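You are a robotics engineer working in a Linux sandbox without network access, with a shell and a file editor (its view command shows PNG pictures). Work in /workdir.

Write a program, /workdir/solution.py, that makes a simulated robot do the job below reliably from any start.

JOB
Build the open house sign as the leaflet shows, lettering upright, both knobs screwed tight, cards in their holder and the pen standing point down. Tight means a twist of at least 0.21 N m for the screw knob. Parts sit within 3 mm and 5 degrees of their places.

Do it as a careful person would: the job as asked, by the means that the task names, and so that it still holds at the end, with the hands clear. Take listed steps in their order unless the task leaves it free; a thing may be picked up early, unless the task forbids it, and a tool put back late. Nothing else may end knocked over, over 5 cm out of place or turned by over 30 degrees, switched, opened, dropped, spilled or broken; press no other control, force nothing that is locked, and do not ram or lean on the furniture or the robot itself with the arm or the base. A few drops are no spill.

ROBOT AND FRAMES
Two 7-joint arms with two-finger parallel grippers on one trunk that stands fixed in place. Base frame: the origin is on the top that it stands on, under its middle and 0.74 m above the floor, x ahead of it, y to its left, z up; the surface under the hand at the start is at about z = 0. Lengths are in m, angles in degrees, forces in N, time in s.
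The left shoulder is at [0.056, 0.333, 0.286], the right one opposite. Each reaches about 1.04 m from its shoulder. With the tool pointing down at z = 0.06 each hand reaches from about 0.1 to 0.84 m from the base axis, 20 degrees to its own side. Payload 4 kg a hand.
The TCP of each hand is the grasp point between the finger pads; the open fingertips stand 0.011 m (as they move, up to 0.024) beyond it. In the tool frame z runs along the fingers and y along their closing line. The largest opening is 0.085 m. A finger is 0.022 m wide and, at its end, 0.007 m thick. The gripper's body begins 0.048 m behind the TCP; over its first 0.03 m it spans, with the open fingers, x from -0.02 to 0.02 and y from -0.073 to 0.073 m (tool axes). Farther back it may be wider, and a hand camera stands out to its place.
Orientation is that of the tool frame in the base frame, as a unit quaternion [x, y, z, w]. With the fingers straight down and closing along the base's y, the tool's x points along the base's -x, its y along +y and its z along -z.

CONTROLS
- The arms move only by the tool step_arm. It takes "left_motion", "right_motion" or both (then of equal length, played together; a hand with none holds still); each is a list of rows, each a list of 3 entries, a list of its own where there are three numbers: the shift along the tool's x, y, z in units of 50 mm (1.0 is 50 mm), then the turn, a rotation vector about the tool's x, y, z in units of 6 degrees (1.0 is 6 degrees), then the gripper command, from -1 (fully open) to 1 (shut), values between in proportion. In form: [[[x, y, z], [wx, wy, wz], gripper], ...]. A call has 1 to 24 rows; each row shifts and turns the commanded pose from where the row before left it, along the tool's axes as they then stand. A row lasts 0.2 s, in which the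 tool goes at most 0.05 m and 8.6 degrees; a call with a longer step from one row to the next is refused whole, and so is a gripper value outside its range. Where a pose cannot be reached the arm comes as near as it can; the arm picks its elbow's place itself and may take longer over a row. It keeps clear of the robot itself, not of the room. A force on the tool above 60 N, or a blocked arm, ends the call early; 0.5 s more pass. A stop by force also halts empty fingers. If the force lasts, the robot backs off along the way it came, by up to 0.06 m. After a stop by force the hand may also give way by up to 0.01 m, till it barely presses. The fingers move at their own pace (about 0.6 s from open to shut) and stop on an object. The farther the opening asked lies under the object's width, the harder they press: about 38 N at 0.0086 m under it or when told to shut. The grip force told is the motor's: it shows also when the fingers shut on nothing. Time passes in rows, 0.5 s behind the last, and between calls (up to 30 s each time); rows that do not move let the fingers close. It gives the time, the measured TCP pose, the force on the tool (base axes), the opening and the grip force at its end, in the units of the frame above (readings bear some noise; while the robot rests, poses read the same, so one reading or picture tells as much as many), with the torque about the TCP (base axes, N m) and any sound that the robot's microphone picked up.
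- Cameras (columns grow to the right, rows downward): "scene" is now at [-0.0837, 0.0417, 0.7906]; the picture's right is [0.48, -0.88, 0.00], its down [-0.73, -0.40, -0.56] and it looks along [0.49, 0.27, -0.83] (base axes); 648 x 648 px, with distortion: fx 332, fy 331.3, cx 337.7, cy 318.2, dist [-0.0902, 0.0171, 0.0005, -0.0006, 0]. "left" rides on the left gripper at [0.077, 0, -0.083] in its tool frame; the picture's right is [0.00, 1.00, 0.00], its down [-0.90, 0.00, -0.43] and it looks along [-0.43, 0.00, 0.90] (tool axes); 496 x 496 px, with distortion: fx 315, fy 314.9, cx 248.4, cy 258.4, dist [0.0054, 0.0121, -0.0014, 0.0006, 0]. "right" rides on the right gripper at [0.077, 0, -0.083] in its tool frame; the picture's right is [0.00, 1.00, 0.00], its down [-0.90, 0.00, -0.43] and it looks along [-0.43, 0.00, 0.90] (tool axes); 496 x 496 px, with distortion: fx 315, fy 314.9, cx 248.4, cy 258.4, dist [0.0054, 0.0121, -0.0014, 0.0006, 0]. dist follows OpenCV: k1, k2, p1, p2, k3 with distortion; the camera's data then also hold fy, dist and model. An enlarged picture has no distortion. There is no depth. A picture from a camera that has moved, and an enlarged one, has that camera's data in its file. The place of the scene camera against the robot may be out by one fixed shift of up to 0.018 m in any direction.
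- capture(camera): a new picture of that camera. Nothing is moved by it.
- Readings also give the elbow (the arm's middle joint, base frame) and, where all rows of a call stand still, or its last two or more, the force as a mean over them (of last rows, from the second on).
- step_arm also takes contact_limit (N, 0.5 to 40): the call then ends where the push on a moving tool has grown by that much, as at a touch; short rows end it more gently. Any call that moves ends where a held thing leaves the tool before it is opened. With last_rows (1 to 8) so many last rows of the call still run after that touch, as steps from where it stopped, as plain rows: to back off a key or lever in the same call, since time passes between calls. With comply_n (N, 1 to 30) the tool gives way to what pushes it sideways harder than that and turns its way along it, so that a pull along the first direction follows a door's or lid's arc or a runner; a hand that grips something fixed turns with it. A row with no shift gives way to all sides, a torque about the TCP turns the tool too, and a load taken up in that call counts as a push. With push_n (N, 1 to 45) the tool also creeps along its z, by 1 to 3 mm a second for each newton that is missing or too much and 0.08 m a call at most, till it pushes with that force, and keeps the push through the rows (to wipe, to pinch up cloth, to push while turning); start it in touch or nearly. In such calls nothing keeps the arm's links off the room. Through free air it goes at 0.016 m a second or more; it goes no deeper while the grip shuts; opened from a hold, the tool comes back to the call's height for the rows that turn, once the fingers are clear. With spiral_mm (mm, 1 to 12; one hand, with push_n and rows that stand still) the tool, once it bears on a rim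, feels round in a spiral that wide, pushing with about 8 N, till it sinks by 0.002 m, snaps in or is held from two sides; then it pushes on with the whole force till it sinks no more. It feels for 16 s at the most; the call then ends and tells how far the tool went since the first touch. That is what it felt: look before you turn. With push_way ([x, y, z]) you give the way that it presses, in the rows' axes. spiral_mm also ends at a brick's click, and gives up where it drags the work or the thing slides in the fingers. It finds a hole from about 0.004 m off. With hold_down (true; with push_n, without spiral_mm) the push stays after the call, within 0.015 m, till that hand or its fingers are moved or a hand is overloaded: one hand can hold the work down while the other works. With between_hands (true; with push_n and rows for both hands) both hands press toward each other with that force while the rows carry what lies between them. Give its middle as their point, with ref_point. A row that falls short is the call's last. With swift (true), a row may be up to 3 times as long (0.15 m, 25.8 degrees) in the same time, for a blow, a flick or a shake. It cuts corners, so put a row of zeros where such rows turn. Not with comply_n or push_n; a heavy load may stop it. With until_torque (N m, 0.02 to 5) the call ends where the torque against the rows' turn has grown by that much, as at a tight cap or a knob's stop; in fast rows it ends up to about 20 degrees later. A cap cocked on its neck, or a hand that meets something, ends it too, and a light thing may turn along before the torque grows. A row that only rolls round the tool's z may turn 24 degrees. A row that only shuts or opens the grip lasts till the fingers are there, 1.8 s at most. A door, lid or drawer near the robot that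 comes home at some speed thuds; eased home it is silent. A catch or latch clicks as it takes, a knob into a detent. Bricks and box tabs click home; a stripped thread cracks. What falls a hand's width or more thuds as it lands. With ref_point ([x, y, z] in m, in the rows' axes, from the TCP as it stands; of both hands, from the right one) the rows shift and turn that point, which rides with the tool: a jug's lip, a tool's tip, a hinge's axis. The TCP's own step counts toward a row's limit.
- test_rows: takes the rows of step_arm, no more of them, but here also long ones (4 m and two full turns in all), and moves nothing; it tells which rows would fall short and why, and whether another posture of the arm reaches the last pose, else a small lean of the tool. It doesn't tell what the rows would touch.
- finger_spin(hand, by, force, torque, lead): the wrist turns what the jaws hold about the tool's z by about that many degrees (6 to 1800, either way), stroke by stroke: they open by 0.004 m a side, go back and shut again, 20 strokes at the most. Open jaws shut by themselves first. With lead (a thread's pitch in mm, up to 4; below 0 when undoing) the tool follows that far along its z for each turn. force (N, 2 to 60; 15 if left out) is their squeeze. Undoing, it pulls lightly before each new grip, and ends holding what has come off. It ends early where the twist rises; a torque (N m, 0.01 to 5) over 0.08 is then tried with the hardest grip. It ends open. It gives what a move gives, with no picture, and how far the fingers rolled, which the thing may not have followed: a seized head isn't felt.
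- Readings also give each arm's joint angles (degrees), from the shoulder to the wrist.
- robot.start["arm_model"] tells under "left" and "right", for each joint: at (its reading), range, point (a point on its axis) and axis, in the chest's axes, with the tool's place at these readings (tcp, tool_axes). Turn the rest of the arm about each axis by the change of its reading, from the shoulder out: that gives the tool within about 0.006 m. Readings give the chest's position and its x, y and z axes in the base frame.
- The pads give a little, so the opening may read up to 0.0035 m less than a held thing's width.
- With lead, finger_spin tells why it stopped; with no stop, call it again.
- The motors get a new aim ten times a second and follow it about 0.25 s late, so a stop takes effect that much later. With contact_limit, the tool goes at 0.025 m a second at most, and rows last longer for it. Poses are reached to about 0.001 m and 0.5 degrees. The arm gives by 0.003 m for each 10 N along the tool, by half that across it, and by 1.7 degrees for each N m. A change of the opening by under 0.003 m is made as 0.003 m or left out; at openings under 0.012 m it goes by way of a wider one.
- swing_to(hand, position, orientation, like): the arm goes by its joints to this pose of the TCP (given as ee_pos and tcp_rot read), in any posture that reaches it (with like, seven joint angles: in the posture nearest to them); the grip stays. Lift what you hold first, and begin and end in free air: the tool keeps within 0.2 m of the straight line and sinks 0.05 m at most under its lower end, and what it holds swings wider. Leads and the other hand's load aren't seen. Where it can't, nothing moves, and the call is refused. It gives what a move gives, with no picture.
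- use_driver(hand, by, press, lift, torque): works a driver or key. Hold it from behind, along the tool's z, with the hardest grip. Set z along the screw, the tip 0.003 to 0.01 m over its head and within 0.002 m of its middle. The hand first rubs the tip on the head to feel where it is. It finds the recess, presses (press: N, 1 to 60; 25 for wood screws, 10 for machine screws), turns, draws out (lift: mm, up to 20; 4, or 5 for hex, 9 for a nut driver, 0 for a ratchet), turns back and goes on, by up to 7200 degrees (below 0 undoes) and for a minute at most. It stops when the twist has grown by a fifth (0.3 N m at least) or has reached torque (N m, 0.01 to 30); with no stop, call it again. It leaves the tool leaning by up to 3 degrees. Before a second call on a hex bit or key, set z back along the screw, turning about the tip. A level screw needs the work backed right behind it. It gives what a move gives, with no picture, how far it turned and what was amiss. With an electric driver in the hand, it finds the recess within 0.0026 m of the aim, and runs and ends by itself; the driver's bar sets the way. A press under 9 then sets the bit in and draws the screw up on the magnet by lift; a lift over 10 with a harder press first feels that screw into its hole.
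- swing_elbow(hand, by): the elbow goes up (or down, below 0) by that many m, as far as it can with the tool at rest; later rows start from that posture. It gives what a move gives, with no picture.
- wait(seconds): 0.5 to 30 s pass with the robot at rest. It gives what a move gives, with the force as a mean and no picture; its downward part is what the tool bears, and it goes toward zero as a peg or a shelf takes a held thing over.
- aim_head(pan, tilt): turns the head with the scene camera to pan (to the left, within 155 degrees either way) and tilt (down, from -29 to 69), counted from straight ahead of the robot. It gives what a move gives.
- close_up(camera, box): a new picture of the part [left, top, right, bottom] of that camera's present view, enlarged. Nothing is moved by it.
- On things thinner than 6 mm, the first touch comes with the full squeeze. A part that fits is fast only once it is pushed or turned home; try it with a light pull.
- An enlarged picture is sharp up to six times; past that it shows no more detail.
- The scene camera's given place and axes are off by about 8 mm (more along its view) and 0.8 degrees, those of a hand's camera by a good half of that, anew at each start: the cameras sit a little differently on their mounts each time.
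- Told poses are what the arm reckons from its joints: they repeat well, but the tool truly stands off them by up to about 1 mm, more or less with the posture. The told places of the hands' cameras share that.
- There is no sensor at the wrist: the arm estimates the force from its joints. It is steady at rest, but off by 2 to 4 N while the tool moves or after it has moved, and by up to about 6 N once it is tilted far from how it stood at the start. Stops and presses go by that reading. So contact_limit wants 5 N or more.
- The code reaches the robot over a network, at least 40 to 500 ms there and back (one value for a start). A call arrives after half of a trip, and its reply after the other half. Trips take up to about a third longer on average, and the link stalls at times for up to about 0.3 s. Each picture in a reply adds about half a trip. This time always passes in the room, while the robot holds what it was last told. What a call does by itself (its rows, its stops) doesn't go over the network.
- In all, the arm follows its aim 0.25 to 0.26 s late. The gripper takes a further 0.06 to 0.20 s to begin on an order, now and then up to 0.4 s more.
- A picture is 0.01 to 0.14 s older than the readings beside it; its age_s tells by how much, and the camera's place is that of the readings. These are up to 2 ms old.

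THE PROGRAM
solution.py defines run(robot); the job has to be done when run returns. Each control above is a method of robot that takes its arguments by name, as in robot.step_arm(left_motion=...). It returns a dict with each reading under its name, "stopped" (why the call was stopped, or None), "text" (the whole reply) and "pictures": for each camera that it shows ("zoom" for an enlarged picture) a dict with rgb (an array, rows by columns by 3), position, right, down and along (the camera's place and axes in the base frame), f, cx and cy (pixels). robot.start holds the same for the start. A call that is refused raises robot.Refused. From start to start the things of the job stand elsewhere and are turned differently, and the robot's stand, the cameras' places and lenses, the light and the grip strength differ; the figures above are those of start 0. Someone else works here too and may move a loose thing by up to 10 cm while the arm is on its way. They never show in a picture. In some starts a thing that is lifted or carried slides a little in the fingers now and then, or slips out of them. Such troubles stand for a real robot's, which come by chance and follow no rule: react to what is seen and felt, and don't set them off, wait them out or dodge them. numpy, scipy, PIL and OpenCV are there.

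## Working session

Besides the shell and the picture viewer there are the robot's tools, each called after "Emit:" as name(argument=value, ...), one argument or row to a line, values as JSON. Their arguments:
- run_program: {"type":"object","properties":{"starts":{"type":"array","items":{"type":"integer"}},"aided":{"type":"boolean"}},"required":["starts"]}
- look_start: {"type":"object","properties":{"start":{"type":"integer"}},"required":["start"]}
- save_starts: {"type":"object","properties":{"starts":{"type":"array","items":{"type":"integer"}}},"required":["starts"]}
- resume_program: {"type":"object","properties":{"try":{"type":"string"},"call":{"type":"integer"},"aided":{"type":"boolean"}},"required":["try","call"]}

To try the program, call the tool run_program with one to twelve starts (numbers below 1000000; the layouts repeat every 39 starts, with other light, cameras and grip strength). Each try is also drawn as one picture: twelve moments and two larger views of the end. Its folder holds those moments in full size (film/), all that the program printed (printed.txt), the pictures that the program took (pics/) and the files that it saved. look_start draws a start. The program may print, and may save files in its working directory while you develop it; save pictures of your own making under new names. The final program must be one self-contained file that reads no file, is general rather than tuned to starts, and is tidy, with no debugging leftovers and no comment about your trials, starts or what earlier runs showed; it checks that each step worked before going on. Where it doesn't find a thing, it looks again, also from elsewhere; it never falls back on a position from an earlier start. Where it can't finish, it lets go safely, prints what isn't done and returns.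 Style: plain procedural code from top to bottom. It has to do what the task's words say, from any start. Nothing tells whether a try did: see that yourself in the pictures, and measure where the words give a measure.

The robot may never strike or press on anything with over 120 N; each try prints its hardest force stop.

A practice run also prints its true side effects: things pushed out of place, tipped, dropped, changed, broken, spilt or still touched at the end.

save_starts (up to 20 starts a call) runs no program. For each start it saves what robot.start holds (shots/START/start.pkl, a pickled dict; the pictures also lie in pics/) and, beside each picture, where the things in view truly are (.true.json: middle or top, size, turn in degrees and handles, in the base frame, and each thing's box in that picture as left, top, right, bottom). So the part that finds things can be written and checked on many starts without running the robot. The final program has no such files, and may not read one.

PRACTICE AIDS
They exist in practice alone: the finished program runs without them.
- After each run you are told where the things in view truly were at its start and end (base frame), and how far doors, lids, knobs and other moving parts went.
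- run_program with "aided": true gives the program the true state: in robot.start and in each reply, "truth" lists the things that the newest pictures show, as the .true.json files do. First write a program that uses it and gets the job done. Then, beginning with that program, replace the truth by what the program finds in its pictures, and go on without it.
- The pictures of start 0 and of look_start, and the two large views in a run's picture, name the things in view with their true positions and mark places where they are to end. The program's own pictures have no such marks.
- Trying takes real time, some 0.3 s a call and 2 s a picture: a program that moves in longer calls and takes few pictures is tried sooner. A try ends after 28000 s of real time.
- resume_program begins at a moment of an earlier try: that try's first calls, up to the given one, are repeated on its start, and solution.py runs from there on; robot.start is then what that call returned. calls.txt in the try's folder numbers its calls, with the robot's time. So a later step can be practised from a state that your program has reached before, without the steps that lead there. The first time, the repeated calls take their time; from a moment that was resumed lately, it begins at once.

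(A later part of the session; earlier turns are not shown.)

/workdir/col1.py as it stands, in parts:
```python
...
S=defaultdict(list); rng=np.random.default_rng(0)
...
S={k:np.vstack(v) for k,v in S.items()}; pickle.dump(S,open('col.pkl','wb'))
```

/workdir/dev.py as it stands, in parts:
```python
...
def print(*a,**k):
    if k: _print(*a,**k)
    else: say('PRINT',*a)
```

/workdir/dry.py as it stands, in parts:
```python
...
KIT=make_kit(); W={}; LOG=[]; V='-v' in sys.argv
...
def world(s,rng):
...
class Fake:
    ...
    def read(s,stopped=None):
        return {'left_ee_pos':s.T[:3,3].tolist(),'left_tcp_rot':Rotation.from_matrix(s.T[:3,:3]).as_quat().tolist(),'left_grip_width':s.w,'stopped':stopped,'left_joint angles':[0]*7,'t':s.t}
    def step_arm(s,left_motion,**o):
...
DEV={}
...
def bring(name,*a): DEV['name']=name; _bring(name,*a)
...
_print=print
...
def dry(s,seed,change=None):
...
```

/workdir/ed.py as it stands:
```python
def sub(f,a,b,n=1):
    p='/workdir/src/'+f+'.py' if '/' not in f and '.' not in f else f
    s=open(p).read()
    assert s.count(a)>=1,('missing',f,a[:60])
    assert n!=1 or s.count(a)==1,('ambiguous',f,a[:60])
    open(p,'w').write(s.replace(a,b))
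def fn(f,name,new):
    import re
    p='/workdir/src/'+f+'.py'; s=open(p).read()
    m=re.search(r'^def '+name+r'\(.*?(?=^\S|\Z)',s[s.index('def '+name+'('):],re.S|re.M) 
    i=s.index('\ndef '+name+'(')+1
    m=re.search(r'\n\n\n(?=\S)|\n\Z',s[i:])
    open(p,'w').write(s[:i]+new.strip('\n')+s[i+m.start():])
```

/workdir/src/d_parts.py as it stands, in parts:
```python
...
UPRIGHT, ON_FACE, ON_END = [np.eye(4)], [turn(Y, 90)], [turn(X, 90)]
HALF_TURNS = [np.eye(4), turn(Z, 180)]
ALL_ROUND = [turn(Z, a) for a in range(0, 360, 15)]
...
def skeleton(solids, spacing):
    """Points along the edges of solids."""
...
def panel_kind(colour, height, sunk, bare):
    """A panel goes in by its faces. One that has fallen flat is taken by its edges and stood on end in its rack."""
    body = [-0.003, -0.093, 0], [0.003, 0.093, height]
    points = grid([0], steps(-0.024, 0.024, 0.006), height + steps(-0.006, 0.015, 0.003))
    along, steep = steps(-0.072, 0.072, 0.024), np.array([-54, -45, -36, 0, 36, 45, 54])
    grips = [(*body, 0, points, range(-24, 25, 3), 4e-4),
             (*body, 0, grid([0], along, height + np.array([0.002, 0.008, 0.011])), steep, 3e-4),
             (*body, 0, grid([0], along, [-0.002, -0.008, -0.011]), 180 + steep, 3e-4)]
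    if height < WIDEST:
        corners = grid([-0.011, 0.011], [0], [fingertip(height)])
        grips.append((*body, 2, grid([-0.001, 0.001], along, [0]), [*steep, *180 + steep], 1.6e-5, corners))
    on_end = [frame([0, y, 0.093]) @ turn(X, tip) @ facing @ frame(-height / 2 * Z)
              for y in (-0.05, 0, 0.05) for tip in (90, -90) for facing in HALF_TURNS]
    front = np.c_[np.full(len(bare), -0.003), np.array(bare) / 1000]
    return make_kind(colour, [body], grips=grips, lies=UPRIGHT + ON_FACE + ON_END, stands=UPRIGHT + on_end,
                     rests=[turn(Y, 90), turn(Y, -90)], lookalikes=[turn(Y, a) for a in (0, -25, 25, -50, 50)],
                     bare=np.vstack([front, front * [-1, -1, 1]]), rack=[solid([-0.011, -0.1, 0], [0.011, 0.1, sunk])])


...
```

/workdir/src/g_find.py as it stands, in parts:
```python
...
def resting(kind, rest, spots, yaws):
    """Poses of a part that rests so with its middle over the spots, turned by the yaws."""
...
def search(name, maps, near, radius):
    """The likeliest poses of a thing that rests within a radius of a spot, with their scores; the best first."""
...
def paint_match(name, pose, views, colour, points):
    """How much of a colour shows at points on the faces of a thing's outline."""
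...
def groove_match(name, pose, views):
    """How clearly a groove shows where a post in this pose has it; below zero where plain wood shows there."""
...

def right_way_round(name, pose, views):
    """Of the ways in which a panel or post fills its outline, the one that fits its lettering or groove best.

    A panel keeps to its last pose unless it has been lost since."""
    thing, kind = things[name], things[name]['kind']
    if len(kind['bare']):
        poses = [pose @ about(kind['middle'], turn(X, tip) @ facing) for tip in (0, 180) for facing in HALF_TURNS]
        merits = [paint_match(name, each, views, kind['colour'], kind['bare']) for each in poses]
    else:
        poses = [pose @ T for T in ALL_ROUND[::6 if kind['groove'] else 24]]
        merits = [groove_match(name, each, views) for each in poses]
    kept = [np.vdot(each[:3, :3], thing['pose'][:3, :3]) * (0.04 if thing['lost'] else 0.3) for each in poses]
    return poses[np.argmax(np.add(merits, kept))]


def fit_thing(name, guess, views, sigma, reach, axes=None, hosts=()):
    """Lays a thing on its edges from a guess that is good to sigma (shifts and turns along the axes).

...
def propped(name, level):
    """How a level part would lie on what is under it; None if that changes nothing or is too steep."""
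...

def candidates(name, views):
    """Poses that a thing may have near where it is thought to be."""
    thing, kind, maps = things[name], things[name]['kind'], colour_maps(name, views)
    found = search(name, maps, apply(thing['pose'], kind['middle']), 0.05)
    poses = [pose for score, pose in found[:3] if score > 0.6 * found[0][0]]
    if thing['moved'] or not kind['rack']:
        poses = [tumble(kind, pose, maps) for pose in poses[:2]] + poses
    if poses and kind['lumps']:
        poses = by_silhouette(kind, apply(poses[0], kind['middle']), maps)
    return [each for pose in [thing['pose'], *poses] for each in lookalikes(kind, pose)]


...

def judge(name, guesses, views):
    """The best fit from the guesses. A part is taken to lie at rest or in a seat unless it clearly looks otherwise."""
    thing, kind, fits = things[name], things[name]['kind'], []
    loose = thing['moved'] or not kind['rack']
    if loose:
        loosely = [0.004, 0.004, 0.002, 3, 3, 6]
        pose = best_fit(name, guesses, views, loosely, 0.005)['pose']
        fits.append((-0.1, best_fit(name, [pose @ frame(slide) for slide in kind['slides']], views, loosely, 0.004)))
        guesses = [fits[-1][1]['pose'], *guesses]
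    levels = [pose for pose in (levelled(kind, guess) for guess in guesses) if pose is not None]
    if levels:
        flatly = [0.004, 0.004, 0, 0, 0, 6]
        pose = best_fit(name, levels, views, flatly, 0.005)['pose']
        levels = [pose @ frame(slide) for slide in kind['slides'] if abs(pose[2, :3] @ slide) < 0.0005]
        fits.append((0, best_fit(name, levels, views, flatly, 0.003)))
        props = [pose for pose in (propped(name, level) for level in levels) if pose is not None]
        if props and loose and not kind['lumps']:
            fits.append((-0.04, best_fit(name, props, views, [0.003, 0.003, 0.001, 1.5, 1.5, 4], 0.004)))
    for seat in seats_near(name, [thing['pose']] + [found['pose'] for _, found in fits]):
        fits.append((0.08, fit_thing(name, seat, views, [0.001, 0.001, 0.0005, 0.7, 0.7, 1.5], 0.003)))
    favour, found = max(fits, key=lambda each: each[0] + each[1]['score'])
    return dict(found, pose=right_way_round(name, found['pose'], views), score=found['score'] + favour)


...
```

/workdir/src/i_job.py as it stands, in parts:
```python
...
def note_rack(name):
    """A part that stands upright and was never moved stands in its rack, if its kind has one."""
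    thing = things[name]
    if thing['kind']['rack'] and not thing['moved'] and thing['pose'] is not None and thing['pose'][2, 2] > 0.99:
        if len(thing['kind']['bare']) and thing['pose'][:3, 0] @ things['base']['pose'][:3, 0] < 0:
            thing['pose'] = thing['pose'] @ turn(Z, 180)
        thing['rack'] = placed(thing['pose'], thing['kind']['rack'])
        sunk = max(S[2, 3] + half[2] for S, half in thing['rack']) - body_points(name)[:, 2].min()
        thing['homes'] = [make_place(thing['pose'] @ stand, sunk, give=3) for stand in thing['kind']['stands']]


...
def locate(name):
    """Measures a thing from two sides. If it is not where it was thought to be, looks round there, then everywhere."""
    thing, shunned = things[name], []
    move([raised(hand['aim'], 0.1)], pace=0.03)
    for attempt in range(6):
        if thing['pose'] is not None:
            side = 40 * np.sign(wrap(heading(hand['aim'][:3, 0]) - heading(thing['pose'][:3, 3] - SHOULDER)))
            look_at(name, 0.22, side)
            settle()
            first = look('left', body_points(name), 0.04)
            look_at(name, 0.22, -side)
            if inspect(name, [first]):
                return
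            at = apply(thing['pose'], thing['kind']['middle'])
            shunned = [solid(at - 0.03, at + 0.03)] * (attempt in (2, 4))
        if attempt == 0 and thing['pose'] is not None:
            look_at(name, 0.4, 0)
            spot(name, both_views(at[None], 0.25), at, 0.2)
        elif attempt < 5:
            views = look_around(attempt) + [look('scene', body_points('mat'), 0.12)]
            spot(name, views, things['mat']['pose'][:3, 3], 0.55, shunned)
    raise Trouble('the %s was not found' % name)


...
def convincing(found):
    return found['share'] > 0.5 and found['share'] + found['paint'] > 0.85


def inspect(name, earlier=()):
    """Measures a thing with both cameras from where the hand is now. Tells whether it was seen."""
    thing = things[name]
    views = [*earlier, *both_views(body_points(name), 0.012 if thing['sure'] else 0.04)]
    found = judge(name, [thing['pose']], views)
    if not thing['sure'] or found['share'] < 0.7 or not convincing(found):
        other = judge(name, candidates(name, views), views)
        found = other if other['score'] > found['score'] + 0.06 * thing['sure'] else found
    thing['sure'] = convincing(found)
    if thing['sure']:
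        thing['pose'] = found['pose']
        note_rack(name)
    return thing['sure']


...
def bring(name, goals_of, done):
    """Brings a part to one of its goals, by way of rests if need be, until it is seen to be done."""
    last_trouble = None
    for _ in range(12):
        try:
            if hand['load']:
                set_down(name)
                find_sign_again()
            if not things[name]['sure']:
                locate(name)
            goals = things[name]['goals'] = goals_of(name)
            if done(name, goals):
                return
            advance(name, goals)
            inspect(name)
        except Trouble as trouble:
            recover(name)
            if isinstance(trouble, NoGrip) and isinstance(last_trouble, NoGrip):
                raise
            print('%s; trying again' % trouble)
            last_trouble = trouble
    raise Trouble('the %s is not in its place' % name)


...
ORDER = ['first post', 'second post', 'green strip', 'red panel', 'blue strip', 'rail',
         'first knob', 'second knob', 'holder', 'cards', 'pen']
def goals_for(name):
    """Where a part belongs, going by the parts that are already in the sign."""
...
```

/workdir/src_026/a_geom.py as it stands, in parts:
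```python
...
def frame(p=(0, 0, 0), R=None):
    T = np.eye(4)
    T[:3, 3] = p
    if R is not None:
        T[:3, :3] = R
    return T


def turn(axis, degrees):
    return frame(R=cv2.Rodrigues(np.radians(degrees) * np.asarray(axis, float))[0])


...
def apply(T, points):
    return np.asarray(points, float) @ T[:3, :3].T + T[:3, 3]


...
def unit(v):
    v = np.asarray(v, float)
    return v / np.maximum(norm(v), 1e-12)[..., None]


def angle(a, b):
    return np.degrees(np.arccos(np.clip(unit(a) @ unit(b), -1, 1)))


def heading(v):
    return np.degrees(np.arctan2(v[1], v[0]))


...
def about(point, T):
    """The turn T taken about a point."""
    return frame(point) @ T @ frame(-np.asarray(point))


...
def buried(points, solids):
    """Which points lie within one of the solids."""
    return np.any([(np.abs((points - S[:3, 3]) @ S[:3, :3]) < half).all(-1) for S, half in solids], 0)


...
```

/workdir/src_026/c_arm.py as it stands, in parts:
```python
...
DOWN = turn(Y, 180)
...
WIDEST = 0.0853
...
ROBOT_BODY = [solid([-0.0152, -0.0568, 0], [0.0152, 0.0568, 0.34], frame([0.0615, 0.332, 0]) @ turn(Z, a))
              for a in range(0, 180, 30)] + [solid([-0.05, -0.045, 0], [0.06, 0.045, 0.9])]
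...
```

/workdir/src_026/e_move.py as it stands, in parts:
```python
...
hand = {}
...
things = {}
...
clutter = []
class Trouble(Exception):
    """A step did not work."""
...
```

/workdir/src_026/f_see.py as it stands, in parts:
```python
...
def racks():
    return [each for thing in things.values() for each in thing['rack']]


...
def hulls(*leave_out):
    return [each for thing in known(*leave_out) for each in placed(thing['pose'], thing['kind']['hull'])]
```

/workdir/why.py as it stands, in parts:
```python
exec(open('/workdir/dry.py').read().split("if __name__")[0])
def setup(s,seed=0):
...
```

```bash
cd /workdir && python - <<'EOF'
from ed import *
fn('g_find','right_way_round','''
def right_way_round(name, pose, views):
    """Of the ways in which a panel or post fills its outline, the one that fits its lettering or groove best.

    Its last pose counts too; that of a panel counts little once it has been lost."""
    thing, kind = things[name], things[name]['kind']
    if kind['groove']:
        poses, habit = [pose @ T for T in ALL_ROUND[::6]], 0.1
        merits = [groove_match(name, each, views) for each in poses]
    elif len(kind['bare']):
        poses = [pose @ about(kind['middle'], turn(X, tip) @ facing) for tip in (0, 180) for facing in HALF_TURNS]
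        merits = [paint_match(name, each, views, kind['colour'], kind['bare']) for each in poses]
        habit = 0.04 if thing['lost'] else 0.3
    else:
        return pose
    return poses[np.argmax(merits + habit * np.array([np.vdot(each[:3, :3], thing['pose'][:3, :3]) for each in poses]))]
''')
sub('g_find','''def judge(name, guesses, views):
    """The best fit from the guesses. A part is taken to lie at rest or in a seat unless it clearly looks otherwise."""
    thing, kind, fits = things[name], things[name]['kind'], []
    loose = thing['moved'] or not kind['rack']
''','''def judge(name, guesses, views, loose):
    """The best fit from the guesses. A part lies at rest or in a seat, unless it is loose and clearly looks otherwise."""
    thing, kind, fits = things[name], things[name]['kind'], []
''')
sub('g_find',"def candidates(name, views):","def candidates(name, views, loose):")
sub('g_find',"    if thing['moved'] or not kind['rack']:\n        poses = [tumble","    if loose:\n        poses = [tumble")
sub('i_job',"""    found = judge(name, [thing['pose']], views)
    if not thing['sure'] or found['share'] < 0.7 or not convincing(found):
        other = judge(name, candidates(name, views), views)
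""","""    loose = thing['moved'] or not thing['rack'] or thing['pose'][2, 2] < 0.9999
    found = judge(name, [thing['pose']], views, loose)
    if not thing['sure'] or found['share'] < 0.7 or not convincing(found):
        loose = loose or not convincing(found)
        other = judge(name, candidates(name, views, loose), views, loose)
""")
sub('i_job',"thing['pose'][2, 2] > 0.99:\n        if len","thing['pose'][2, 2] > 0.9999:\n        if len")
sub('d_parts',"stands=UPRIGHT + on_end,","stands=HALF_TURNS + on_end,")
sub('i_job',"raise Trouble('the %s was not found' % name)","raise NotFound('the %s was not found' % name)")
sub('i_job',"if isinstance(trouble, NoGrip) and isinstance(last_trouble, NoGrip):","if type(trouble) is type(last_trouble) is not Trouble:")
EOF
cat src/c_arm.py src/e_move.py; sed -n 1,30p src/a_geom.py
```

```text
# ---------------------------------------------------------------- the arm's shape and reach

SHOULDER = np.array([0.06, 0.33, 0.286])
UPPER_ARM, FOREARM, HAND, SIDESTEP = 0.4208, 0.3143, 0.3095, 0.0246
JOINT_LOW = np.array([-150, -60, 10, -105, 8, -165])
JOINT_HIGH = np.array([100, 100, 144.5, 105, 112, 165])
DOWN = turn(Y, 180)
MOUNT = frame([0.077, 0, -0.0827]) @ turn(Z, 90) @ turn(X, -25.5)
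WIDEST = 0.0853
# the left arm's foot with the room that the robot keeps round it, and the head's mast
ROBOT_BODY = [solid([-0.0152, -0.0568, 0], [0.0152, 0.0568, 0.34], frame([0.0615, 0.332, 0]) @ turn(Z, a))
              for a in range(0, 180, 30)] + [solid([-0.05, -0.045, 0], [0.06, 0.045, 0.9])]
RIGHT_ARM = [solid([0, -0.6, 0], [0.22, -0.27, 0.8]), solid([0, -0.6, 0.38], [0.6, -0.42, 0.8])]


def fingertip(width):
    """How far the fingers end beyond the TCP."""
    return np.sqrt(0.0575 ** 2 - (width / 2 - 0.0057) ** 2) - 0.033


def chain(a, b, count, xs, radius):
    """Balls along a finger's link from a to b (both given as y, z)."""
    return [(x, y, z, radius) for y, z in np.linspace(a, b, count) for x in xs]


def hand_balls(width):
    """The gripper, its camera and the wrist as balls (x, y, z, radius) in the tool's frame."""
    w, tip = width / 2, fingertip(width)
    crank = 0.8 * (1 - width / WIDEST)
    knuckle = (0.0306 + 0.0317 * np.cos(crank - 0.12), -0.0835 + 0.0317 * np.sin(crank - 0.12))
    joint = (w + 0.0257, tip - 0.052)
    finger = (chain((w, tip), (w + 0.0065, tip), 2, (-0.011, 0, 0.011), 0)
              + chain((w + 0.0033, tip - 0.007), (w + 0.0033, tip - 0.034), 4, (-0.0077, 0.0077), 0.0033)
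              + chain((w + 0.008, tip - 0.011), (w + 0.008, tip - 0.035), 3, (-0.003, 0.003), 0.005)
              + chain((w + 0.016, tip - 0.044), joint, 2, (0,), 0.008)
              + chain(joint, knuckle, 5, (0,), 0.0075)
              + chain((0.046, -0.08), (0.046, -0.08), 1, (0,), 0.012)
              + chain((w + 0.0085, tip - 0.0445), (0.0132, -0.0775), 3, (-0.0135, 0.0135), 0.006))
    side = finger + [(-0.015, 0.022, -0.08, 0.016), (0.015, 0.022, -0.08, 0.016), (0.058, 0.025, -0.175, 0.025)]
    middle = ([(0, 0, -0.1, 0.038), (0.083, 0, -0.097, 0.021), (0.055, 0, -0.112, 0.014),
               (-0.04, 0, -0.105, 0.02), (-0.04, 0, -0.128, 0.02)]
              + [(0, 0, z, 0.046) for z in (-0.135, -0.17, -0.21, -0.25)] + [(0, 0, -HAND, 0.06)])
    return np.vstack([side, np.array(side) * [1, -1, 1, 1], middle])


HAND_BALLS = np.array([hand_balls(mm / 1000) for mm in range(86)], np.float32)


def balls_at(width):
    return HAND_BALLS[np.clip(np.round(np.asarray(width) * 1000).astype(int), 0, 85)]


def clearance(tools, balls, solids, floor=0.0):
    """The least gap (up to 0.04 m) between the balls and the table or the solids, for each pose of the tool."""
    tools = tools.astype(np.float32)
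    centres = balls[..., :3].astype(np.float32) @ tools[:, :3, :3].transpose(0, 2, 1) + tools[:, None, :3, 3]
    radii = np.broadcast_to(balls[..., 3], centres.shape[:2])
    least = np.minimum((centres[..., 2] - radii).min(1) - floor, 0.04)
    lo, hi = centres.min(0) - radii[0, :, None] - 0.04, centres.max(0) + radii[0, :, None] + 0.04
    for S, half in solids:
        span = np.abs(S[:3, :3]) @ half
        near = ((lo < S[:3, 3] + span) & (hi > S[:3, 3] - span)).all(1)
        if near.any():
            q = np.abs((centres[:, near] - np.float32(S[:3, 3])) @ np.float32(S[:3, :3])) - np.float32(half)
            outside = np.maximum(q, 0)
            gaps = np.sqrt(np.einsum('nki,nki->nk', outside, outside)) - radii[:, near]
            least = np.minimum(least, np.where(gaps > 0, gaps, -1).min(1))
    return least


def turns(axis, degrees):
    return Rotation.from_rotvec(np.radians(degrees)[:, None] * axis).as_matrix()


def joints_for(tools):
    """Angles of joints 1, 2, 4, 5, 6 and 7 for poses of the tool, with the elbow up and joint 3 at zero."""
    x, y, h = (tools[:, :3, 3] - HAND * tools[:, :3, 2] - SHOULDER).T
    r = np.sqrt(np.maximum(x * x + y * y - SIDESTEP ** 2, 1e-6))
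    d = np.hypot(r, h)
    lift = np.arccos(np.clip((UPPER_ARM ** 2 + d * d - FOREARM ** 2) / (2 * UPPER_ARM * d), -1, 1))
    bend = np.arccos(np.clip((d * d - UPPER_ARM ** 2 - FOREARM ** 2) / (2 * UPPER_ARM * FOREARM), -1, 1))
    j1, j2, j4 = np.degrees([np.arctan2(SIDESTEP, r) - np.arctan2(y, x), np.arctan2(r, h) - lift, bend])
    W = turns(Y, -j2 - j4) @ turns(Z, j1) @ tools[:, :3, :3]
    j5, j6, j7 = np.degrees([np.arctan2(W[:, 1, 2], W[:, 0, 2]), np.arccos(np.clip(W[:, 2, 2], -1, 1)),
                             np.arctan2(-W[:, 2, 1], W[:, 2, 0])])
    return np.c_[j1, j2, j4, j5, j6, j7]


def tools_for(joints):
    j1, j2, j4, j5, j6, j7 = joints.T
    plane = turns(Z, -j1)
    upper, fore = plane @ turns(Y, j2), plane @ turns(Y, j2 + j4)
    tools = np.tile(np.eye(4), (len(joints), 1, 1))
    tools[:, :3, :3] = fore @ turns(Z, j5) @ turns(Y, j6) @ turns(Z, j7 + 180)
    tools[:, :3, 3] = (SHOULDER + SIDESTEP * plane[:, :, 1] + UPPER_ARM * upper[:, :, 2] + FOREARM * fore[:, :, 2]
                       + HAND * tools[:, :3, 2])
    return tools


def strain(tools):
    """Zero for poses that the arm reaches with ease, more near its limits, infinite beyond them."""
    joints = joints_for(tools)
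    spare = np.minimum(joints - JOINT_LOW, JOINT_HIGH - joints) / [20, 20, 7, 30, 15, 25]
    return np.where(spare.min(1) < 0, np.inf, (np.maximum(1 - spare, 0) ** 2).sum(1))

# ---------------------------------------------------------------- moving the left arm

# robot, readings, aim (the commanded pose), opening, load (a part's name and its pose in the tool's frame),
# way out (the poses that lead from a tight place into free air)
hand = {}
# by name: kind, pose (None while unknown), the solids of its rack, and how far the work on it has come
things = {}
# solids for whatever else stands on the table
clutter = []


class Trouble(Exception):
    """A step did not work."""


class NoGrip(Trouble):
    """A part lies where the fingers cannot get at it."""


def tool_pose(side='left'):
    readings = hand['readings']
    return frame(readings[side + '_ee_pos'], Rotation.from_quat(readings[side + '_tcp_rot']).as_matrix())


def grip_width():
    return hand['readings']['left_grip_width']


def rows_along(start, path, grip, pace=0.04):
    rows = []
    for goal in path:
        shift, spin = goal[:3, 3] - start[:3, 3], offset(inv(start) @ goal)[3:]
        count = int(max(1, np.ceil(norm(shift) / pace), np.ceil(norm(spin) / 7.5)))
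        for i in range(count):
            axes = (start @ nudge(np.r_[0, 0, 0, spin * i / count]))[:3, :3]
            rows.append([(axes.T @ shift / count / 0.05).tolist(), (spin / count / 6).tolist(), grip])
        start = goal
    return rows


def grip_command():
    return float(np.clip(1 - 2 * hand['opening'] / WIDEST, -1, 1))


def follow(path, pace=0.04, **options):
    """Takes the tool through the poses. Gives why it was stopped, or None."""
    rows = rows_along(hand['aim'], path, grip_command(), pace)
    for i in range(0, len(rows), 24):
        hand['readings'] = hand['robot'].step_arm(left_motion=rows[i:i + 24], **options)
        stopped = hand['readings']['stopped']
        if stopped:
            settle()
            hand['aim'] = tool_pose()
            return stopped
    hand['aim'] = path[-1]
    return None


def move(path, **options):
    """Like follow, where the whole way has to be free."""
    stopped = follow(path, **options)
    if stopped:
        raise Trouble('the arm was stopped: ' + stopped)
    miss = offset(inv(path[-1]) @ tool_pose())
    if norm(miss[:3]) > 0.006 or norm(miss[3:]) > 2:
        raise Trouble('the arm fell short of its aim')


def settle():
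    hand['readings'] = hand['robot'].wait(seconds=0.5)


def set_opening(width):
    """Opens or shuts the fingers, and gives the opening that they reach."""
    hand['opening'] = min(width, WIDEST)
    follow([hand['aim']])
    return grip_width()


def walls():
    """The table stands in a corner: solids beyond the mat's far side and beyond its left end."""
    if things['mat']['pose'] is None:
        return []
    x, y = body_points('mat')[:, :2].max(0) + ROOM_ROUND_MAT
    return [solid([x + 0.025, -2, 0], [2, 2, 2]), solid([-2, y, 0], [2, 2, 2])]


def obstacles(*leave_out):
    """The solids that the hand has to keep clear of."""
    return ROBOT_BODY + RIGHT_ARM + walls() + clutter + racks() + hulls(*leave_out)


def carried_balls():
    balls = balls_at(grip_width())
    if not hand['load']:
        return balls
    name, within = hand['load']
    points = apply(within, things[name]['kind']['skin'])
    return np.vstack([balls, np.c_[points, np.full(len(points), 0.001)]])


def raised(T, z):
    return shifted(T, Z * max(z - T[2, 3], 0))


def lifted(T, z):
    """The pose raised toward a height, as far as the wrist can keep the tool's attitude."""
    poses = np.array([raised(T, height) for height in steps(T[2, 3], max(z, T[2, 3]), 0.01)])
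    joints = joints_for(poses)
    easy = (joints[:, 4] < 114) & (joints[:, 2] > 8) & (joints[:, 2] < 145) & (np.abs(joints[:, 3]) < 120)
    return poses[max(np.argmin(np.r_[easy, False]) - 1, 0)]


def route(goal):
    """The lowest clear way to a pose: straight up, across by the joints, in an arch if need be, straight down."""
    start, balls = hand['aim'], carried_balls()
    solids = obstacles(hand['load'] and hand['load'][0])
    best, best_gap = None, 0.003
    for arch, crest in [(0, 0.5), *grid([12, 24, 36], [0.5, 0.15, 0.85])]:
        for z in steps(min(start[2, 3], goal[2, 3], 0.55), 0.56, 0.015):
            ends = np.array([lifted(start, z), lifted(goal, z)])
            joints = joints_for(ends)
            length = max(np.abs(joints[1] - joints[0]).max() / 2, 100 * norm(ends[1, :3, 3] - ends[0, :3, 3]))
            joints = np.linspace(*joints, 2 + int(length + 2 * arch))
            joints[:, 1] -= np.interp(np.linspace(0, 1, len(joints)), [0, crest, 1], [0, arch, 0])
            across = tools_for(joints)
            gap = clearance(across, balls, solids).min()
            if gap > best_gap + 0.0002 * arch and np.allclose(across[[0, -1]], ends, atol=1e-4):
                best, best_gap = [ends[0], *across[3:-2:3], ends[1]], gap
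            if best_gap > 0.02:
                return best
        if best is not None and best_gap > 0.02 - 0.0006 * arch:
            break
    if best is None:
        raise Trouble('there is no clear way for the arm')
    return best


def square_elbow():
    """Brings the elbow back over the arm's line, which keeps the wrist's joints where they were planned."""
    j1, j2, j4, j5, j6, j7 = joints_for(hand['aim'][None])[0].tolist()
    room = clearance(hand['aim'][None], carried_balls(), obstacles(hand['load'] and hand['load'][0]))[0]
    if abs(hand['readings']['left_joint angles'][2]) > 20 and room > 0.02:
        try:
            hand['readings'] = hand['robot'].swing_to(
                hand='left', position=hand['aim'][:3, 3].tolist(), like=[j1, j2, 0, j4, j5, j6, j7],
                orientation=Rotation.from_matrix(hand['aim'][:3, :3]).as_quat().tolist())
        except hand['robot'].Refused:
            pass


def travel(goal):
    path = route(goal)
    if path[0][2, 3] > hand['aim'][2, 3] + 0.002:
        move(path[:1])
    move(path[1:])
    square_elbow()
    if goal[2, 3] < hand['aim'][2, 3] - 0.0001:
        move([goal], pace=0.03)


def park_right_arm():
    """Lifts the right hand, then swings it off to its own side."""
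    start, shoulder = tool_pose('right'), SHOULDER * [1, -1, 1]
    swings = np.linspace(0, -25 - heading(start[:3, 3] - shoulder), 9)
    rows = rows_along(start, [about(shoulder, turn(Z, swing)) @ raised(start, 0.42) for swing in swings], -1)
    for i in range(0, len(rows), 24):
        hand['readings'] = hand['robot'].step_arm(right_motion=rows[i:i + 24])
import cv2
import numpy as np
from scipy.optimize import linprog
from scipy.spatial.transform import Rotation

# ---------------------------------------------------------------- frames

X, Y, Z = np.eye(3)


def frame(p=(0, 0, 0), R=None):
    T = np.eye(4)
    T[:3, 3] = p
    if R is not None:
        T[:3, :3] = R
    return T


def turn(axis, degrees):
    return frame(R=cv2.Rodrigues(np.radians(degrees) * np.asarray(axis, float))[0])


def nudge(x):
    """Frame from a shift (m) and a rotation vector (degrees)."""
    return frame(x[:3], cv2.Rodrigues(np.radians(np.asarray(x[3:6], float)))[0])


def offset(T):
    """Shift (m) and rotation vector (degrees) of a frame."""
    return np.r_[T[:3, 3], np.degrees(Rotation.from_matrix(T[:3, :3]).as_rotvec())]
```

```bash
cd /workdir && python - <<'EOF'
from ed import *
sub('e_move','''    """A part lies where the fingers cannot get at it."""
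''','''    """A part lies where the fingers cannot get at it."""


class NotFound(Trouble):
    """A part was looked for everywhere and not seen."""
''')
EOF
cat dry.py dd.sh; cat sm.py
```

```text
# dry run of planning and moving with perfect sight: python dry.py seed layouts...
exec(open('/workdir/off.py').read())
import traceback
KIT=make_kit(); W={}; LOG=[]; V='-v' in sys.argv
def truth(s):
    th={}
    for c in ['scene','left','right']:
        for t in json.load(open(f'/workdir/shots/{s}/pics/000_{c}.true.json'))['things']: th[(t['name'],tuple(t['centre']))]=t
    return lambda n:[t for k,t in sorted(th.items()) if k[0]==n]
def centred(name,R,c): return frame(np.array(c)-R[:3,:3]@KIT[name]['middle'],R[:3,:3])
def world(s,rng):
    g=truth(s); B=np.array(g('guest pen')[0]['centre'])*[1,1,0]+[-.13,.235,0]
    w={'mat':frame(B+[.06,0,0]),'base':frame(B+[0,0,.034]),'rail':frame(B+[.135,0,.02]),'first post':frame(B+[.16,.21,.026]),'second post':frame(B+[.16,.3,.026])@turn(Z,180),
       'red panel':frame(B+[.095,.255,.008]),'green strip':frame(B+[.03,.255,.008]),'blue strip':frame(B+[-.035,.255,.008]),'pen':frame(B+[.13,-.235,.008])}
    L=(g('sign leaflet') or [dict(centre=B+[.32,0,.133],yaw=-90)])[0]
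    w['leaflet']=centred('leaflet',turn(Z,L['yaw']+90)@turn(Y,31),np.array(L['centre'])-[0.018,0,0])
    for n,t in zip(('first knob','second knob'),g('screw knob')*2): w[n]=centred(n,turn(Z,rng.uniform(0,360))@turn(X,t['tilt']),t['centre'])
    for n in ('first knob','second knob'):
        if not g('sign leaflet') and w[n][0,3]>B[0]+.19:
            c=apply(w[n],KIT[n]['middle']); t=angle(w[n][:3,2],Z); w[n]=centred(n,turn(Z,rng.uniform(-50,50)+180*rng.integers(2))@turn(X,t),c)
            w['leaflet']=about(w['leaflet'][:3,3],turn(Z,rng.uniform(-6,6)))@w['leaflet']
            d=apply(inv(w['leaflet'])@w[n],np.vstack(KIT[n]['lumps']))[:,0].max()+.001
            w['leaflet']=shifted(w['leaflet'],X*d/w['leaflet'][0,0])
    for n,tn in (('holder','card holder'),('cards','business card pack')):
        t=g(tn)[0]; w[n]=centred(n,turn(Z,t['yaw']+90)@turn(Y,t['tilt']),t['centre'])
    cl=[solid([-.004,-.004,0],[.004,.004,.021],frame(B+[x,-.18,0])) for x in(-.03,.045)]+[solid([-.018,-.056,0],[.018,.056,.021],frame(B+[.045,-.285,0])),solid([-.06,-.075,0],[.06,.075,.15],frame(B+[.17,-.6,0]))]
    return w,cl
class Fake:
    class Refused(Exception): pass
    def __init__(s,T): s.T=T; s.w=WIDEST; s.held=None; s.t=0; s.spins=0; s.start=s.read(); s.bad=set()
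    def read(s,stopped=None):
        return {'left_ee_pos':s.T[:3,3].tolist(),'left_tcp_rot':Rotation.from_matrix(s.T[:3,:3]).as_quat().tolist(),'left_grip_width':s.w,'stopped':stopped,'left_joint angles':[0]*7,'t':s.t}
    def step_arm(s,left_motion,**o):
        path=[]
        for d,r,g in left_motion:
            assert norm(np.array(d))<=1.001 and (norm(np.array(r))*6<=8.6)
            s.T=s.T@nudge(np.r_[np.array(d)*.05,np.array(r)*6]); path.append(s.T); s.t+=0.2 if 'contact_limit' not in o else max(.2,norm(np.array(d))*2)
            want=(1-g)/2*WIDEST
            if g==1 and DEV.get('drag'):
                s.w=0
                if 'push_n' in o: W[DEV['name']]=shifted(W[DEV['name']],s.T[:3,:3]@np.array(d)*.05)
            elif g==1 and not s.held: s.held=(DEV['name'],things[DEV['name']]['gripped']); s.w=things[s.held[0]]['width']; DEV['picks']+=1
            if g<1: s.held=None; s.w=want
            if s.held: W[s.held[0]]=s.T@s.held[1]
        s.t+=.5; path=np.array(path); j=joints_for(path)
        lim=np.array([[-360,-128,-147,-360,-119,-174],[360,128,147,360,119,174]])
        if ((j<lim[0])|(j>lim[1])).any() or not np.allclose(tools_for(j),path,atol=2e-3): s.bad.add('JOINTS %s %s'%(DEV['name'],j[np.argmax(((j<lim[0])|(j>lim[1])).any(1))].round()))
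        if 'contact_limit' in o and s.held and DEV['seat'] is not None: path=path[(path@s.held[1])[:,2,3]>DEV['seat']]
        for lab,sol in [('robot',ROBOT_BODY),('walls',walls()),('racks',racks()),('clutter',DEV['cl'])]+[(n,placed(W[n],KIT[n]['hull'])) for n in W if n!=DEV['name']]:
            if len(path) and clearance(path,balls_at(s.w),sol).min()<0: s.bad.add('HIT %s on %s %s w%.3f in %s'%(DEV['name'],lab,path[np.argmin(clearance(path,balls_at(s.w),sol))][:3,3].round(3),s.w,'/'.join(f.name+str(f.lineno) for f in traceback.extract_stack()[-4:-2])))
        if 'contact_limit' in o and s.held and DEV['seat'] is not None:
            dz=DEV['seat']-W[s.held[0]][2,3]
            if dz>0: s.T=shifted(s.T,dz*Z); W[s.held[0]]=s.T@s.held[1]; return s.read('contact')
        return s.read()
    def wait(s,seconds): s.t+=seconds; return s.read()
    def finger_spin(s,**a):
        dz=W[DEV['name']][2,3]-.191; s.T=shifted(s.T,-dz*Z); W[DEV['name']][2,3]=.191; s.held=None; return dict(s.read('torque asked'),**{'fingers rolled':100})
DEV={}
def inspect(name,earlier=()): things[name].update(pose=W[name].copy(),sure=True); note_rack(name); return True
confirm=inspect
def measure_load(hosts=()):
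    things[hand['load'][0]]['pose']=W[hand['load'][0]].copy(); return np.eye(4)
def look(*a): return None
def find_sign_again(): pass
def park_right_arm(): pass
def survey():
    for n in things: things[n]['pose']=W[n].copy(); note_rack(n)
    clutter[:]=DEV['cl']
    for n in LOOSE: locate(n)
_lower,_bring,_plan,_release=lower_into,bring,plan_move,release
def lower_into(place,seat,feel):
    DEV['seat']=place['pose'][2,3]+(.0082+.0018*(norm(feel)>.003))*place['axial']; r=_lower(place,seat,feel); DEV['seat']=None; return r
def release():
    name=hand['load'][0]; _release()
    for g in things[name]['goals']:
        if not g['cost'] and g['hosts'] and not g['axial'] and norm(g['pose'][:3,3]-W[name][:3,3])<.005:
            W[name]=min((g['pose']@t for t in KIT[name]['twins']),key=lambda p:np.abs(p-W[name]).sum())
_drag,_touch=drag_clear,lower_by_touch
def drag_clear(name):
    DEV['drag']=True
    try: _drag(name); LOG.append('drag '+name); W[name]=rest_flat(name,W[name])
    finally: DEV['drag']=False
def rest_flat(name,pose):
    p=max((about(apply(pose,KIT[name]['middle']),turn(unit(np.cross(u,Z)),angle(u,Z)))@pose for u in [pose[:3,k]*sg for k in range(3) for sg in(1,-1)] if angle(u,Z)<46),key=lambda p:0,default=pose) if 'knob' not in name else pose
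    pts=apply(p,KIT[name]['edges'][:,:3]); return shifted(p,Z*(floor_at(pts[:,:2]).max()-pts[:,2].min()))
def lower_by_touch():
    if DEV.get('drag'): follow([shifted(hand['aim'],-0.05*Z)])
    else: _touch()
def bring(name,*a): DEV['name']=name; _bring(name,*a)
def plan_move(name,goals,onward):
    first=not onward; r=_plan(name,goals,onward)
    if first:
        DEV['costs'].append('%s:%.0f'%(''.join(w[0] for w in name.split()) if ' ' in name else name[:3],r['cost']))
        if V: _print(name,'cost %.1f'%r['cost'],r['tool'][:3,3],'lean %.0f cam %.0f'%(angle(r['tool'][:3,2],-Z),heading(r['tool'][:3,0])),r['place']['pose'][:3,3],'t%.0f'%angle(r['place']['pose'][:3,2],Z))
    return r
_print=print
def print(*a): LOG.append(' '.join(map(str,a)))
def dry(s,seed,change=None):
    rng=np.random.default_rng([s,seed]); w,cl=world(s,rng); W.clear(); W.update(w); LOG.clear(); things.clear(); clutter.clear()
    DEV.update(drag=False,cl=cl,picks=0,name='',seat=None,costs=[])
    if change: change(rng)
    st=pickle.load(open('/workdir/shots/%d/start.pkl'%s,'rb')); robot=Fake(frame(st['left_ee_pos'],Rotation.from_quat(st['left_tcp_rot']).as_matrix())); t=time.time()
    try: run(robot)
    except Exception: traceback.print_exc()
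    ok=all(things[n]['done'] for n in ORDER)
    _print(s,'OK' if ok else 'FAIL','picks',DEV['picks'],'t %.0f cpu %.0f'%(robot.t,time.time()-t),' '.join(c for c in DEV['costs'] if float(c.split(':')[1])>12),sorted(robot.bad)[:3] or '',sorted(set(LOG)) or '',flush=True)
_mk=make_kit
def make_kit(): return KIT
if __name__=='__main__':
    args=[int(a) for a in sys.argv[1:] if a!='-v']
    for s in args[1:] or range(39): dry(s,args[0])
#!/bin/bash
# dd.sh seed layouts...
seed=$1; shift; a=(); b=(); i=0
for x in "$@"; do if (( i % 2 )); then b+=($x); else a+=($x); fi; i=$((i+1)); done
export OMP_NUM_THREADS=1 OPENBLAS_NUM_THREADS=1
cd /workdir; python dry.py $seed ${a[@]} > /tmp/d0.txt 2>&1 & python dry.py $seed ${b[@]} > /tmp/d1.txt 2>&1; wait; cat /tmp/d0.txt /tmp/d1.txt | sort -n | cut -c1-200
# summary of runs: python sm.py 021 [022 ...] or a range 021-032
import sys,glob,pickle,re,numpy as np
ids=[]
for a in sys.argv[1:]:
    ids+=['%03d'%i for i in range(int(a.split('-')[0]),int(a.split('-')[-1])+1)]
for i in ids:
  for d in glob.glob('/workdir/runs/'+i+'_*'):
    try: L=open(d+'/log.txt').read().split('\n')
    except OSError: print(d,'no log'); continue
    out=[]
    for l in L:
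        if re.search('TROUBLE|Stopped|STOPPED|SOUND|REFUSED|Error|stop: (?!step_arm contact|finger_spin the twist)|Traceback|PRINT (?!.*trying again)',l): out.append('    '+re.sub(r' +',' ',l)[:150])
    picks=sum('grip 0.000' in l for l in L); low=sum('lowered' in l for l in L)
    verdict=''
    try:
        T=pickle.load(open(d+'/end.pkl','rb')); B=[np.array(t['centre']) for t in T if t['name']=='sign base'][0]*[1,1,0]
        G={'grooved post':[(.035,-.098,.109),(.035,.098,.109)],'green sign strip':[(.035,0,.049)],'red sign panel':[(.035,0,.107)],'blue sign strip':[(.035,0,.165)],'cap rail':[(.035,0,.186)],'screw knob':[(.035,-.098,.21),(.035,.098,.21)],'card holder':[(-.03,.04,.041)],'business card pack':[(-.03,.04,.057)],'guest pen':[(-.03,-.075,.08)]}
        bad=[];worst=0;wt=0
        for n,gs in G.items():
            for g in gs:
                c=[t for t in T if t['name']==n]
                if not c: bad.append(n+'?'); continue
                t=min(c,key=lambda t:np.linalg.norm(t['centre']-B-g)); e=np.linalg.norm(t['centre']-B-g)*1e3
                a=max(t['tilt'],0 if n in('screw knob','guest pen') else abs((t['yaw']+180)%180-90))
                if e>3 or a>5: bad.append('%s %.0fmm %.0fdeg'%(n,e,a))
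                else: worst=max(worst,e); wt=max(wt,a)
        verdict=('OK' if not bad else 'BAD '+'; '.join(bad[:4]))+' worst %.1fmm %.0fdeg'%(worst,wt)
    except Exception as e: verdict='(no truth)'
    print(d.split('/')[-1],[l for l in L if 'END' in l],'picks',picks,'lowerings',low,verdict)
    print('\n'.join(out[:7]+['    ... %d more'%(len(out)-8)]*(len(out)>8)+out[7:][-1:]))
```

```bash
cd /workdir && cat > fall.py <<'EOF'
# dry runs of fallen parts: python fall.py name first last [-v]
import sys; ARG=sys.argv[1:]; __name__='x'; exec(open('/workdir/dry.py').read())
name=[n for n in ORDER if ARG[0] in n][-1 if 'second' in ARG[0] else 0]
def setup(k):
    rng=np.random.default_rng([k,7]); s=k%39; w,cl=world(s,rng); W.clear(); W.update(w); LOG.clear(); things.clear(); clutter[:]=cl
    DEV.update(drag=False,cl=cl,picks=0,name='',seat=None,costs=[])
    for n,kind in KIT.items():
        things[n]=dict(kind=kind,pose=W[n].copy(),rack=[],homes=[],goals=[],grasp=[],doubts=0.0,drags=0,sure=False,moved=False,lost=False,tight=False,done=False); note_rack(n)
    hand.update(aim=frame([.4,.4,.4])@turn(Z,180)@DOWN,load=None,opening=WIDEST); hand['way out']=[]
    for n in ORDER[:ORDER.index(name)]:
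        g=min(goals_for(n),key=lambda g:g['cost']); W[n]=g['pose'].copy(); things[n].update(pose=W[n].copy(),moved=True,done=True)
    kind=KIT[name]; a=apply(W[name],kind['middle']); b=apply(goals_for(name)[0]['pose'],kind['middle'])
    for _ in range(500):
        at=a[:2]+(b-a)[:2]*rng.uniform(0,1)+rng.normal(0,.035,2)
        rests={'post':[turn(Y,90)@turn(Z,q) for q in(0,90,180,270)],'strip':[turn(Y,90),turn(Y,-90)],'panel':[turn(Y,90),turn(Y,-90)],'rail':[turn(Y,q) for q in(0,0,0,90,-90,180)],'knob':[turn(X,99)],
               'holder':[turn(Y,q) for q in(0,0,90,-90,180)],'cards':[turn(Y,90),turn(Y,-90)],'pen':ON_END}[name.split()[-1]]
        rest=rests[rng.integers(len(rests))]
        yaw=rng.normal(0,20) if name.split()[-1] in('strip','panel','rail') else rng.uniform(0,360)
        pose=resting(kind,rest,at[None],np.array([yaw]))[0]
        if 'knob' not in name:
            things[name]['pose']=pose; p=propped(name,pose); pose=pose if p is None else p
        pts=apply(pose,skeleton([kind['outline']],0.004)); pts=pts+unit(pts.mean(0)-pts)*0.002
        if not buried(pts,hulls(name)+racks()+ROBOT_BODY).any() and pts[:,2].max()<0.075: break
    W[name]=pose; things[name].update(pose=pose.copy(),moved=True,lost=True)
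    return s,pose
for k in range(int(ARG[1]),int(ARG[2])):
    s,pose=setup(k); robot=Fake(hand['aim']); hand.update(robot=robot,readings=robot.start); t=time.time(); ok='OK  '
    try: bring(name,goals_for,in_place)
    except Trouble as e: ok='FAIL'; LOG.append(str(e))
    m=apply(pose,KIT[name]['middle'])-W['base'][:3,3]*[1,1,0]
    if ok=='FAIL' or robot.bad or V or len(ARG)>3: _print(k,ok,name,m.round(3),'tilt %.0f yaw %.0f'%(angle(pose[:3,2],Z),heading(pose[:3,np.argmax(KIT[name]['outline'][1])])),'slope %.0f'%(90-angle(pose[:3,np.argmax(KIT[name]['outline'][1])],Z)),'picks',DEV['picks'],'cpu %.0f'%(time.time()-t),sorted(robot.bad)[:1] or '',sorted(set(x.replace(name,'').replace('; trying again','') for x in LOG)) or '',flush=True)
    else: DEV.setdefault('sum',[]).append('%d%s'%(DEV['picks'],'d'*sum('drag' in x for x in LOG)))
_print(name,'ok:',' '.join(DEV.get('sum',[])))
EOF
export OMP_NUM_THREADS=1 OPENBLAS_NUM_THREADS=1
time (for n in "first post" green blue rail "first knob" holder cards pen; do echo "$n"; done | xargs -P2 -I{} sh -c 'timeout 280 python fall.py "{}" 0 16 > "/tmp/fall_{}.txt" 2>&1'); cat /tmp/fall_*.txt | cut -c1-220
```

```text
5 FAIL blue strip [ 0.004 -0.025  0.037] tilt 90 yaw 91 slope 0 picks 0 cpu 2  ['there is no way to grip the ']
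blue strip ok: 2 2 2 2 2 2 2 2 2 2 2 2 2 2 2
6 FAIL cards [ 0.031 -0.3    0.015] tilt 90 yaw 48 slope 0 picks 0 cpu 14  ['there is no way to grip the ']
cards ok: 2 3 2 2 2 2 2 3 2 2 2 2 2d 2 2d
10 FAIL first knob [ 0.006 -0.092  0.05 ] tilt 99 yaw 85 slope -9 picks 0 cpu 10  ['there is no way to grip the ']
14 FAIL first knob [ 0.006 -0.091  0.05 ] tilt 99 yaw 99 slope -9 picks 0 cpu 10  ['there is no way to grip the ']
first knob ok: 2 2 3 3 3 2 3 3 2 2 3 2 3 2
0 FAIL first post [ 0.01  -0.016  0.044] tilt 90 yaw 45 slope 0 picks 0 cpu 1  ['there is no way to grip the ']
Traceback (most recent call last):
  File "/workdir/fall.py", line 28, in <module>
    try: bring(name,goals_for,in_place)
         ~~~~~^^^^^^^^^^^^^^^^^^^^^^^^^
  File "<string>", line 89, in bring
  File "/workdir/src/i_job.py", line 478, in bring
    locate(name)
    ~~~~~~^^^^^^
  File "/workdir/src/i_job.py", line 117, in locate
    move([raised(hand['aim'], 0.1)], pace=0.03)
    ~~~~^^^^^^^^^^^^^^^^^^^^^^^^^^^^^^^^^^^^^^^
  File "/workdir/src/e_move.py", line 66, in move
    stopped = follow(path, **options)
  File "/workdir/src/e_move.py", line 54, in follow
    hand['readings'] = hand['robot'].step_arm(left_motion=rows[i:i + 24], **options)
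                       ~~~~~~~~~~~~~~~~~~~~~~^^^^^^^^^^^^^^^^^^^^^^^^^^^^^^^^^^^^^^^
  File "<string>", line 42, in step_arm
KeyError: 'gripped'
1 FAIL green strip [0.06  0.206 0.025] tilt 136 yaw 103 slope 0 picks 0 cpu 2  ['there is no way to grip the ']
2 FAIL green strip [0.03  0.221 0.024] tilt 90 yaw 85 slope 0 picks 0 cpu 2  ['there is no way to grip the ']
4 FAIL green strip [0.048 0.201 0.03 ] tilt 115 yaw 113 slope -0 picks 0 cpu 2  ['there is no way to grip the ']
Traceback (most recent call last):
  File "/workdir/fall.py", line 28, in <module>
    try: bring(name,goals_for,in_place)
         ~~~~~^^^^^^^^^^^^^^^^^^^^^^^^^
  File "<string>", line 89, in bring
  File "/workdir/src/i_job.py", line 478, in bring
    locate(name)
    ~~~~~~^^^^^^
  File "/workdir/src/i_job.py", line 117, in locate
    move([raised(hand['aim'], 0.1)], pace=0.03)
    ~~~~^^^^^^^^^^^^^^^^^^^^^^^^^^^^^^^^^^^^^^^
  File "/workdir/src/e_move.py", line 66, in move
    stopped = follow(path, **options)
  File "/workdir/src/e_move.py", line 54, in follow
    hand['readings'] = hand['robot'].step_arm(left_motion=rows[i:i + 24], **options)
                       ~~~~~~~~~~~~~~~~~~~~~~^^^^^^^^^^^^^^^^^^^^^^^^^^^^^^^^^^^^^^^
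  File "<string>", line 42, in step_arm
KeyError: 'gripped'
0 FAIL holder [-0.099 -0.002  0.033] tilt 155 yaw 132 slope -18 picks 0 cpu 11  ['there is no way to grip the ']
holder ok: 2 1 3 1 2 2 2 1 2 2 1 1 1 2 2d
Traceback (most recent call last):
  File "/workdir/fall.py", line 28, in <module>
    try: bring(name,goals_for,in_place)
         ~~~~~^^^^^^^^^^^^^^^^^^^^^^^^^
  File "<string>", line 89, in bring
  File "/workdir/src/i_job.py", line 478, in bring
    locate(name)
    ~~~~~~^^^^^^
  File "/workdir/src/i_job.py", line 117, in locate
    move([raised(hand['aim'], 0.1)], pace=0.03)
    ~~~~^^^^^^^^^^^^^^^^^^^^^^^^^^^^^^^^^^^^^^^
  File "/workdir/src/e_move.py", line 66, in move
    stopped = follow(path, **options)
  File "/workdir/src/e_move.py", line 54, in follow
    hand['readings'] = hand['robot'].step_arm(left_motion=rows[i:i + 24], **options)
                       ~~~~~~~~~~~~~~~~~~~~~~^^^^^^^^^^^^^^^^^^^^^^^^^^^^^^^^^^^^^^^
  File "<string>", line 42, in step_arm
KeyError: 'gripped'
Traceback (most recent call last):
  File "/workdir/fall.py", line 28, in <module>
    try: bring(name,goals_for,in_place)
         ~~~~~^^^^^^^^^^^^^^^^^^^^^^^^^
  File "<string>", line 89, in bring
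  File "/workdir/src/i_job.py", line 478, in bring
    locate(name)
    ~~~~~~^^^^^^
  File "/workdir/src/i_job.py", line 117, in locate
    move([raised(hand['aim'], 0.1)], pace=0.03)
    ~~~~^^^^^^^^^^^^^^^^^^^^^^^^^^^^^^^^^^^^^^^
  File "/workdir/src/e_move.py", line 66, in move
    stopped = follow(path, **options)
  File "/workdir/src/e_move.py", line 54, in follow
    hand['readings'] = hand['robot'].step_arm(left_motion=rows[i:i + 24], **options)
                       ~~~~~~~~~~~~~~~~~~~~~~^^^^^^^^^^^^^^^^^^^^^^^^^^^^^^^^^^^^^^^
  File "<string>", line 42, in step_arm
KeyError: 'gripped'
real	4m23.282s
user	6m49.768s
sys	0m1.261s
```

```bash
cd /workdir && python - <<'EOF'
import glob,re
from collections import Counter
G=Counter();S=Counter()
for d in sorted(glob.glob('runs/02[1346]*')):
    try: L=open(d+'/log.txt').read().splitlines()
    except OSError: continue
    name=None; out=[]; n=0; tg=0; slid=0
    for l in L:
        if '=== bring' in l: name=l.split('bring ')[1]
        m=re.search(r'grip 0.000 -> (\S+)',l)
        if m: n+=1; tg=float(l.split()[1]); G[name.split()[-1]]+=1; first=True
        if 'load moved' in l and first:
            first=False; v=[float(x) for x in re.search(r'\[(.*?)\]',l)[1].split()]
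            if (v[0]**2+v[2]**2)**.5>3.5 and 'knob' not in name: slid+=1
        if re.search(r'stop: step_arm.*(left the|leaves|slipp|lost|no longer|held)',l) or ('TROUBLE' in l and 'slipped' in l):
            if not out or out[-1][2]!=n: out.append((name,round(float(l.split()[1])-tg,1),n)); S[name.split()[-1]]+=1
    print(d[5:],'grasps',n,'slides',slid,out or '')
print({k:(S[k],G[k]) for k in G})
EOF
```

```text
021_start0 grasps 7 slides 1 
021_start3 grasps 0 slides 0 
021_start4 grasps 15 slides 1 
021_start6 grasps 15 slides 0 
023_start0 grasps 12 slides 6 
023_start40 grasps 0 slides 0 
023_start41 grasps 9 slides 4 
023_start51 grasps 13 slides 1 [('second knob', 2.4, 2), ('second knob', 3.1, 12)]
023_start54 grasps 3 slides 0 [('second knob', 0.0, 2)]
023_start55 grasps 9 slides 1 
023_start59 grasps 6 slides 1 
023_start64 grasps 15 slides 1 
023_start66 grasps 16 slides 1 [('blue strip', 1.2, 10)]
023_start67 grasps 6 slides 1 
023_start7 grasps 6 slides 0 [('green strip', 2.7, 6)]
023_start72 grasps 17 slides 1 
024_start0 grasps 18 slides 1 
024_start40 grasps 2 slides 0 
024_start41 grasps 15 slides 0 
024_start51 grasps 14 slides 0 [('second knob', 2.1, 4)]
024_start54 grasps 6 slides 0 [('green strip', 0.0, 6)]
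024_start55 grasps 16 slides 0 
024_start59 grasps 7 slides 1 
024_start64 grasps 15 slides 0 
024_start66 grasps 17 slides 0 [('first knob', 1.2, 2), ('second knob', 2.5, 5)]
024_start67 grasps 21 slides 1 [('green strip', 0.0, 6), ('green strip', 20.4, 7), ('first knob', 3.2, 11)]
024_start7 grasps 0 slides 0 
024_start72 grasps 15 slides 0 
026_start103 grasps 15 slides 0 
026_start105 grasps 21 slides 1 [('first knob', 1.4, 11), ('first knob', 0.0, 14), ('second knob', 2.8, 16)]
026_start106 grasps 7 slides 0 
026_start111 grasps 16 slides 0 
026_start78 grasps 15 slides 1 
026_start79 grasps 15 slides 0 [('cards', 2.3, 14)]
026_start80 grasps 18 slides 0 [('second knob', 0.0, 2), ('rail', 0.0, 10)]
026_start85 grasps 16 slides 1 
026_start90 grasps 6 slides 0 
026_start93 grasps 15 slides 0 
026_start94 grasps 16 slides 0 
026_start98 grasps 14 slides 0 
{'knob': (11, 188), 'post': (0, 72), 'strip': (5, 70), 'panel': (0, 27), 'rail': (1, 27), 'holder': (0, 32), 'cards': (1, 32), 'pen': (0, 21)}
```

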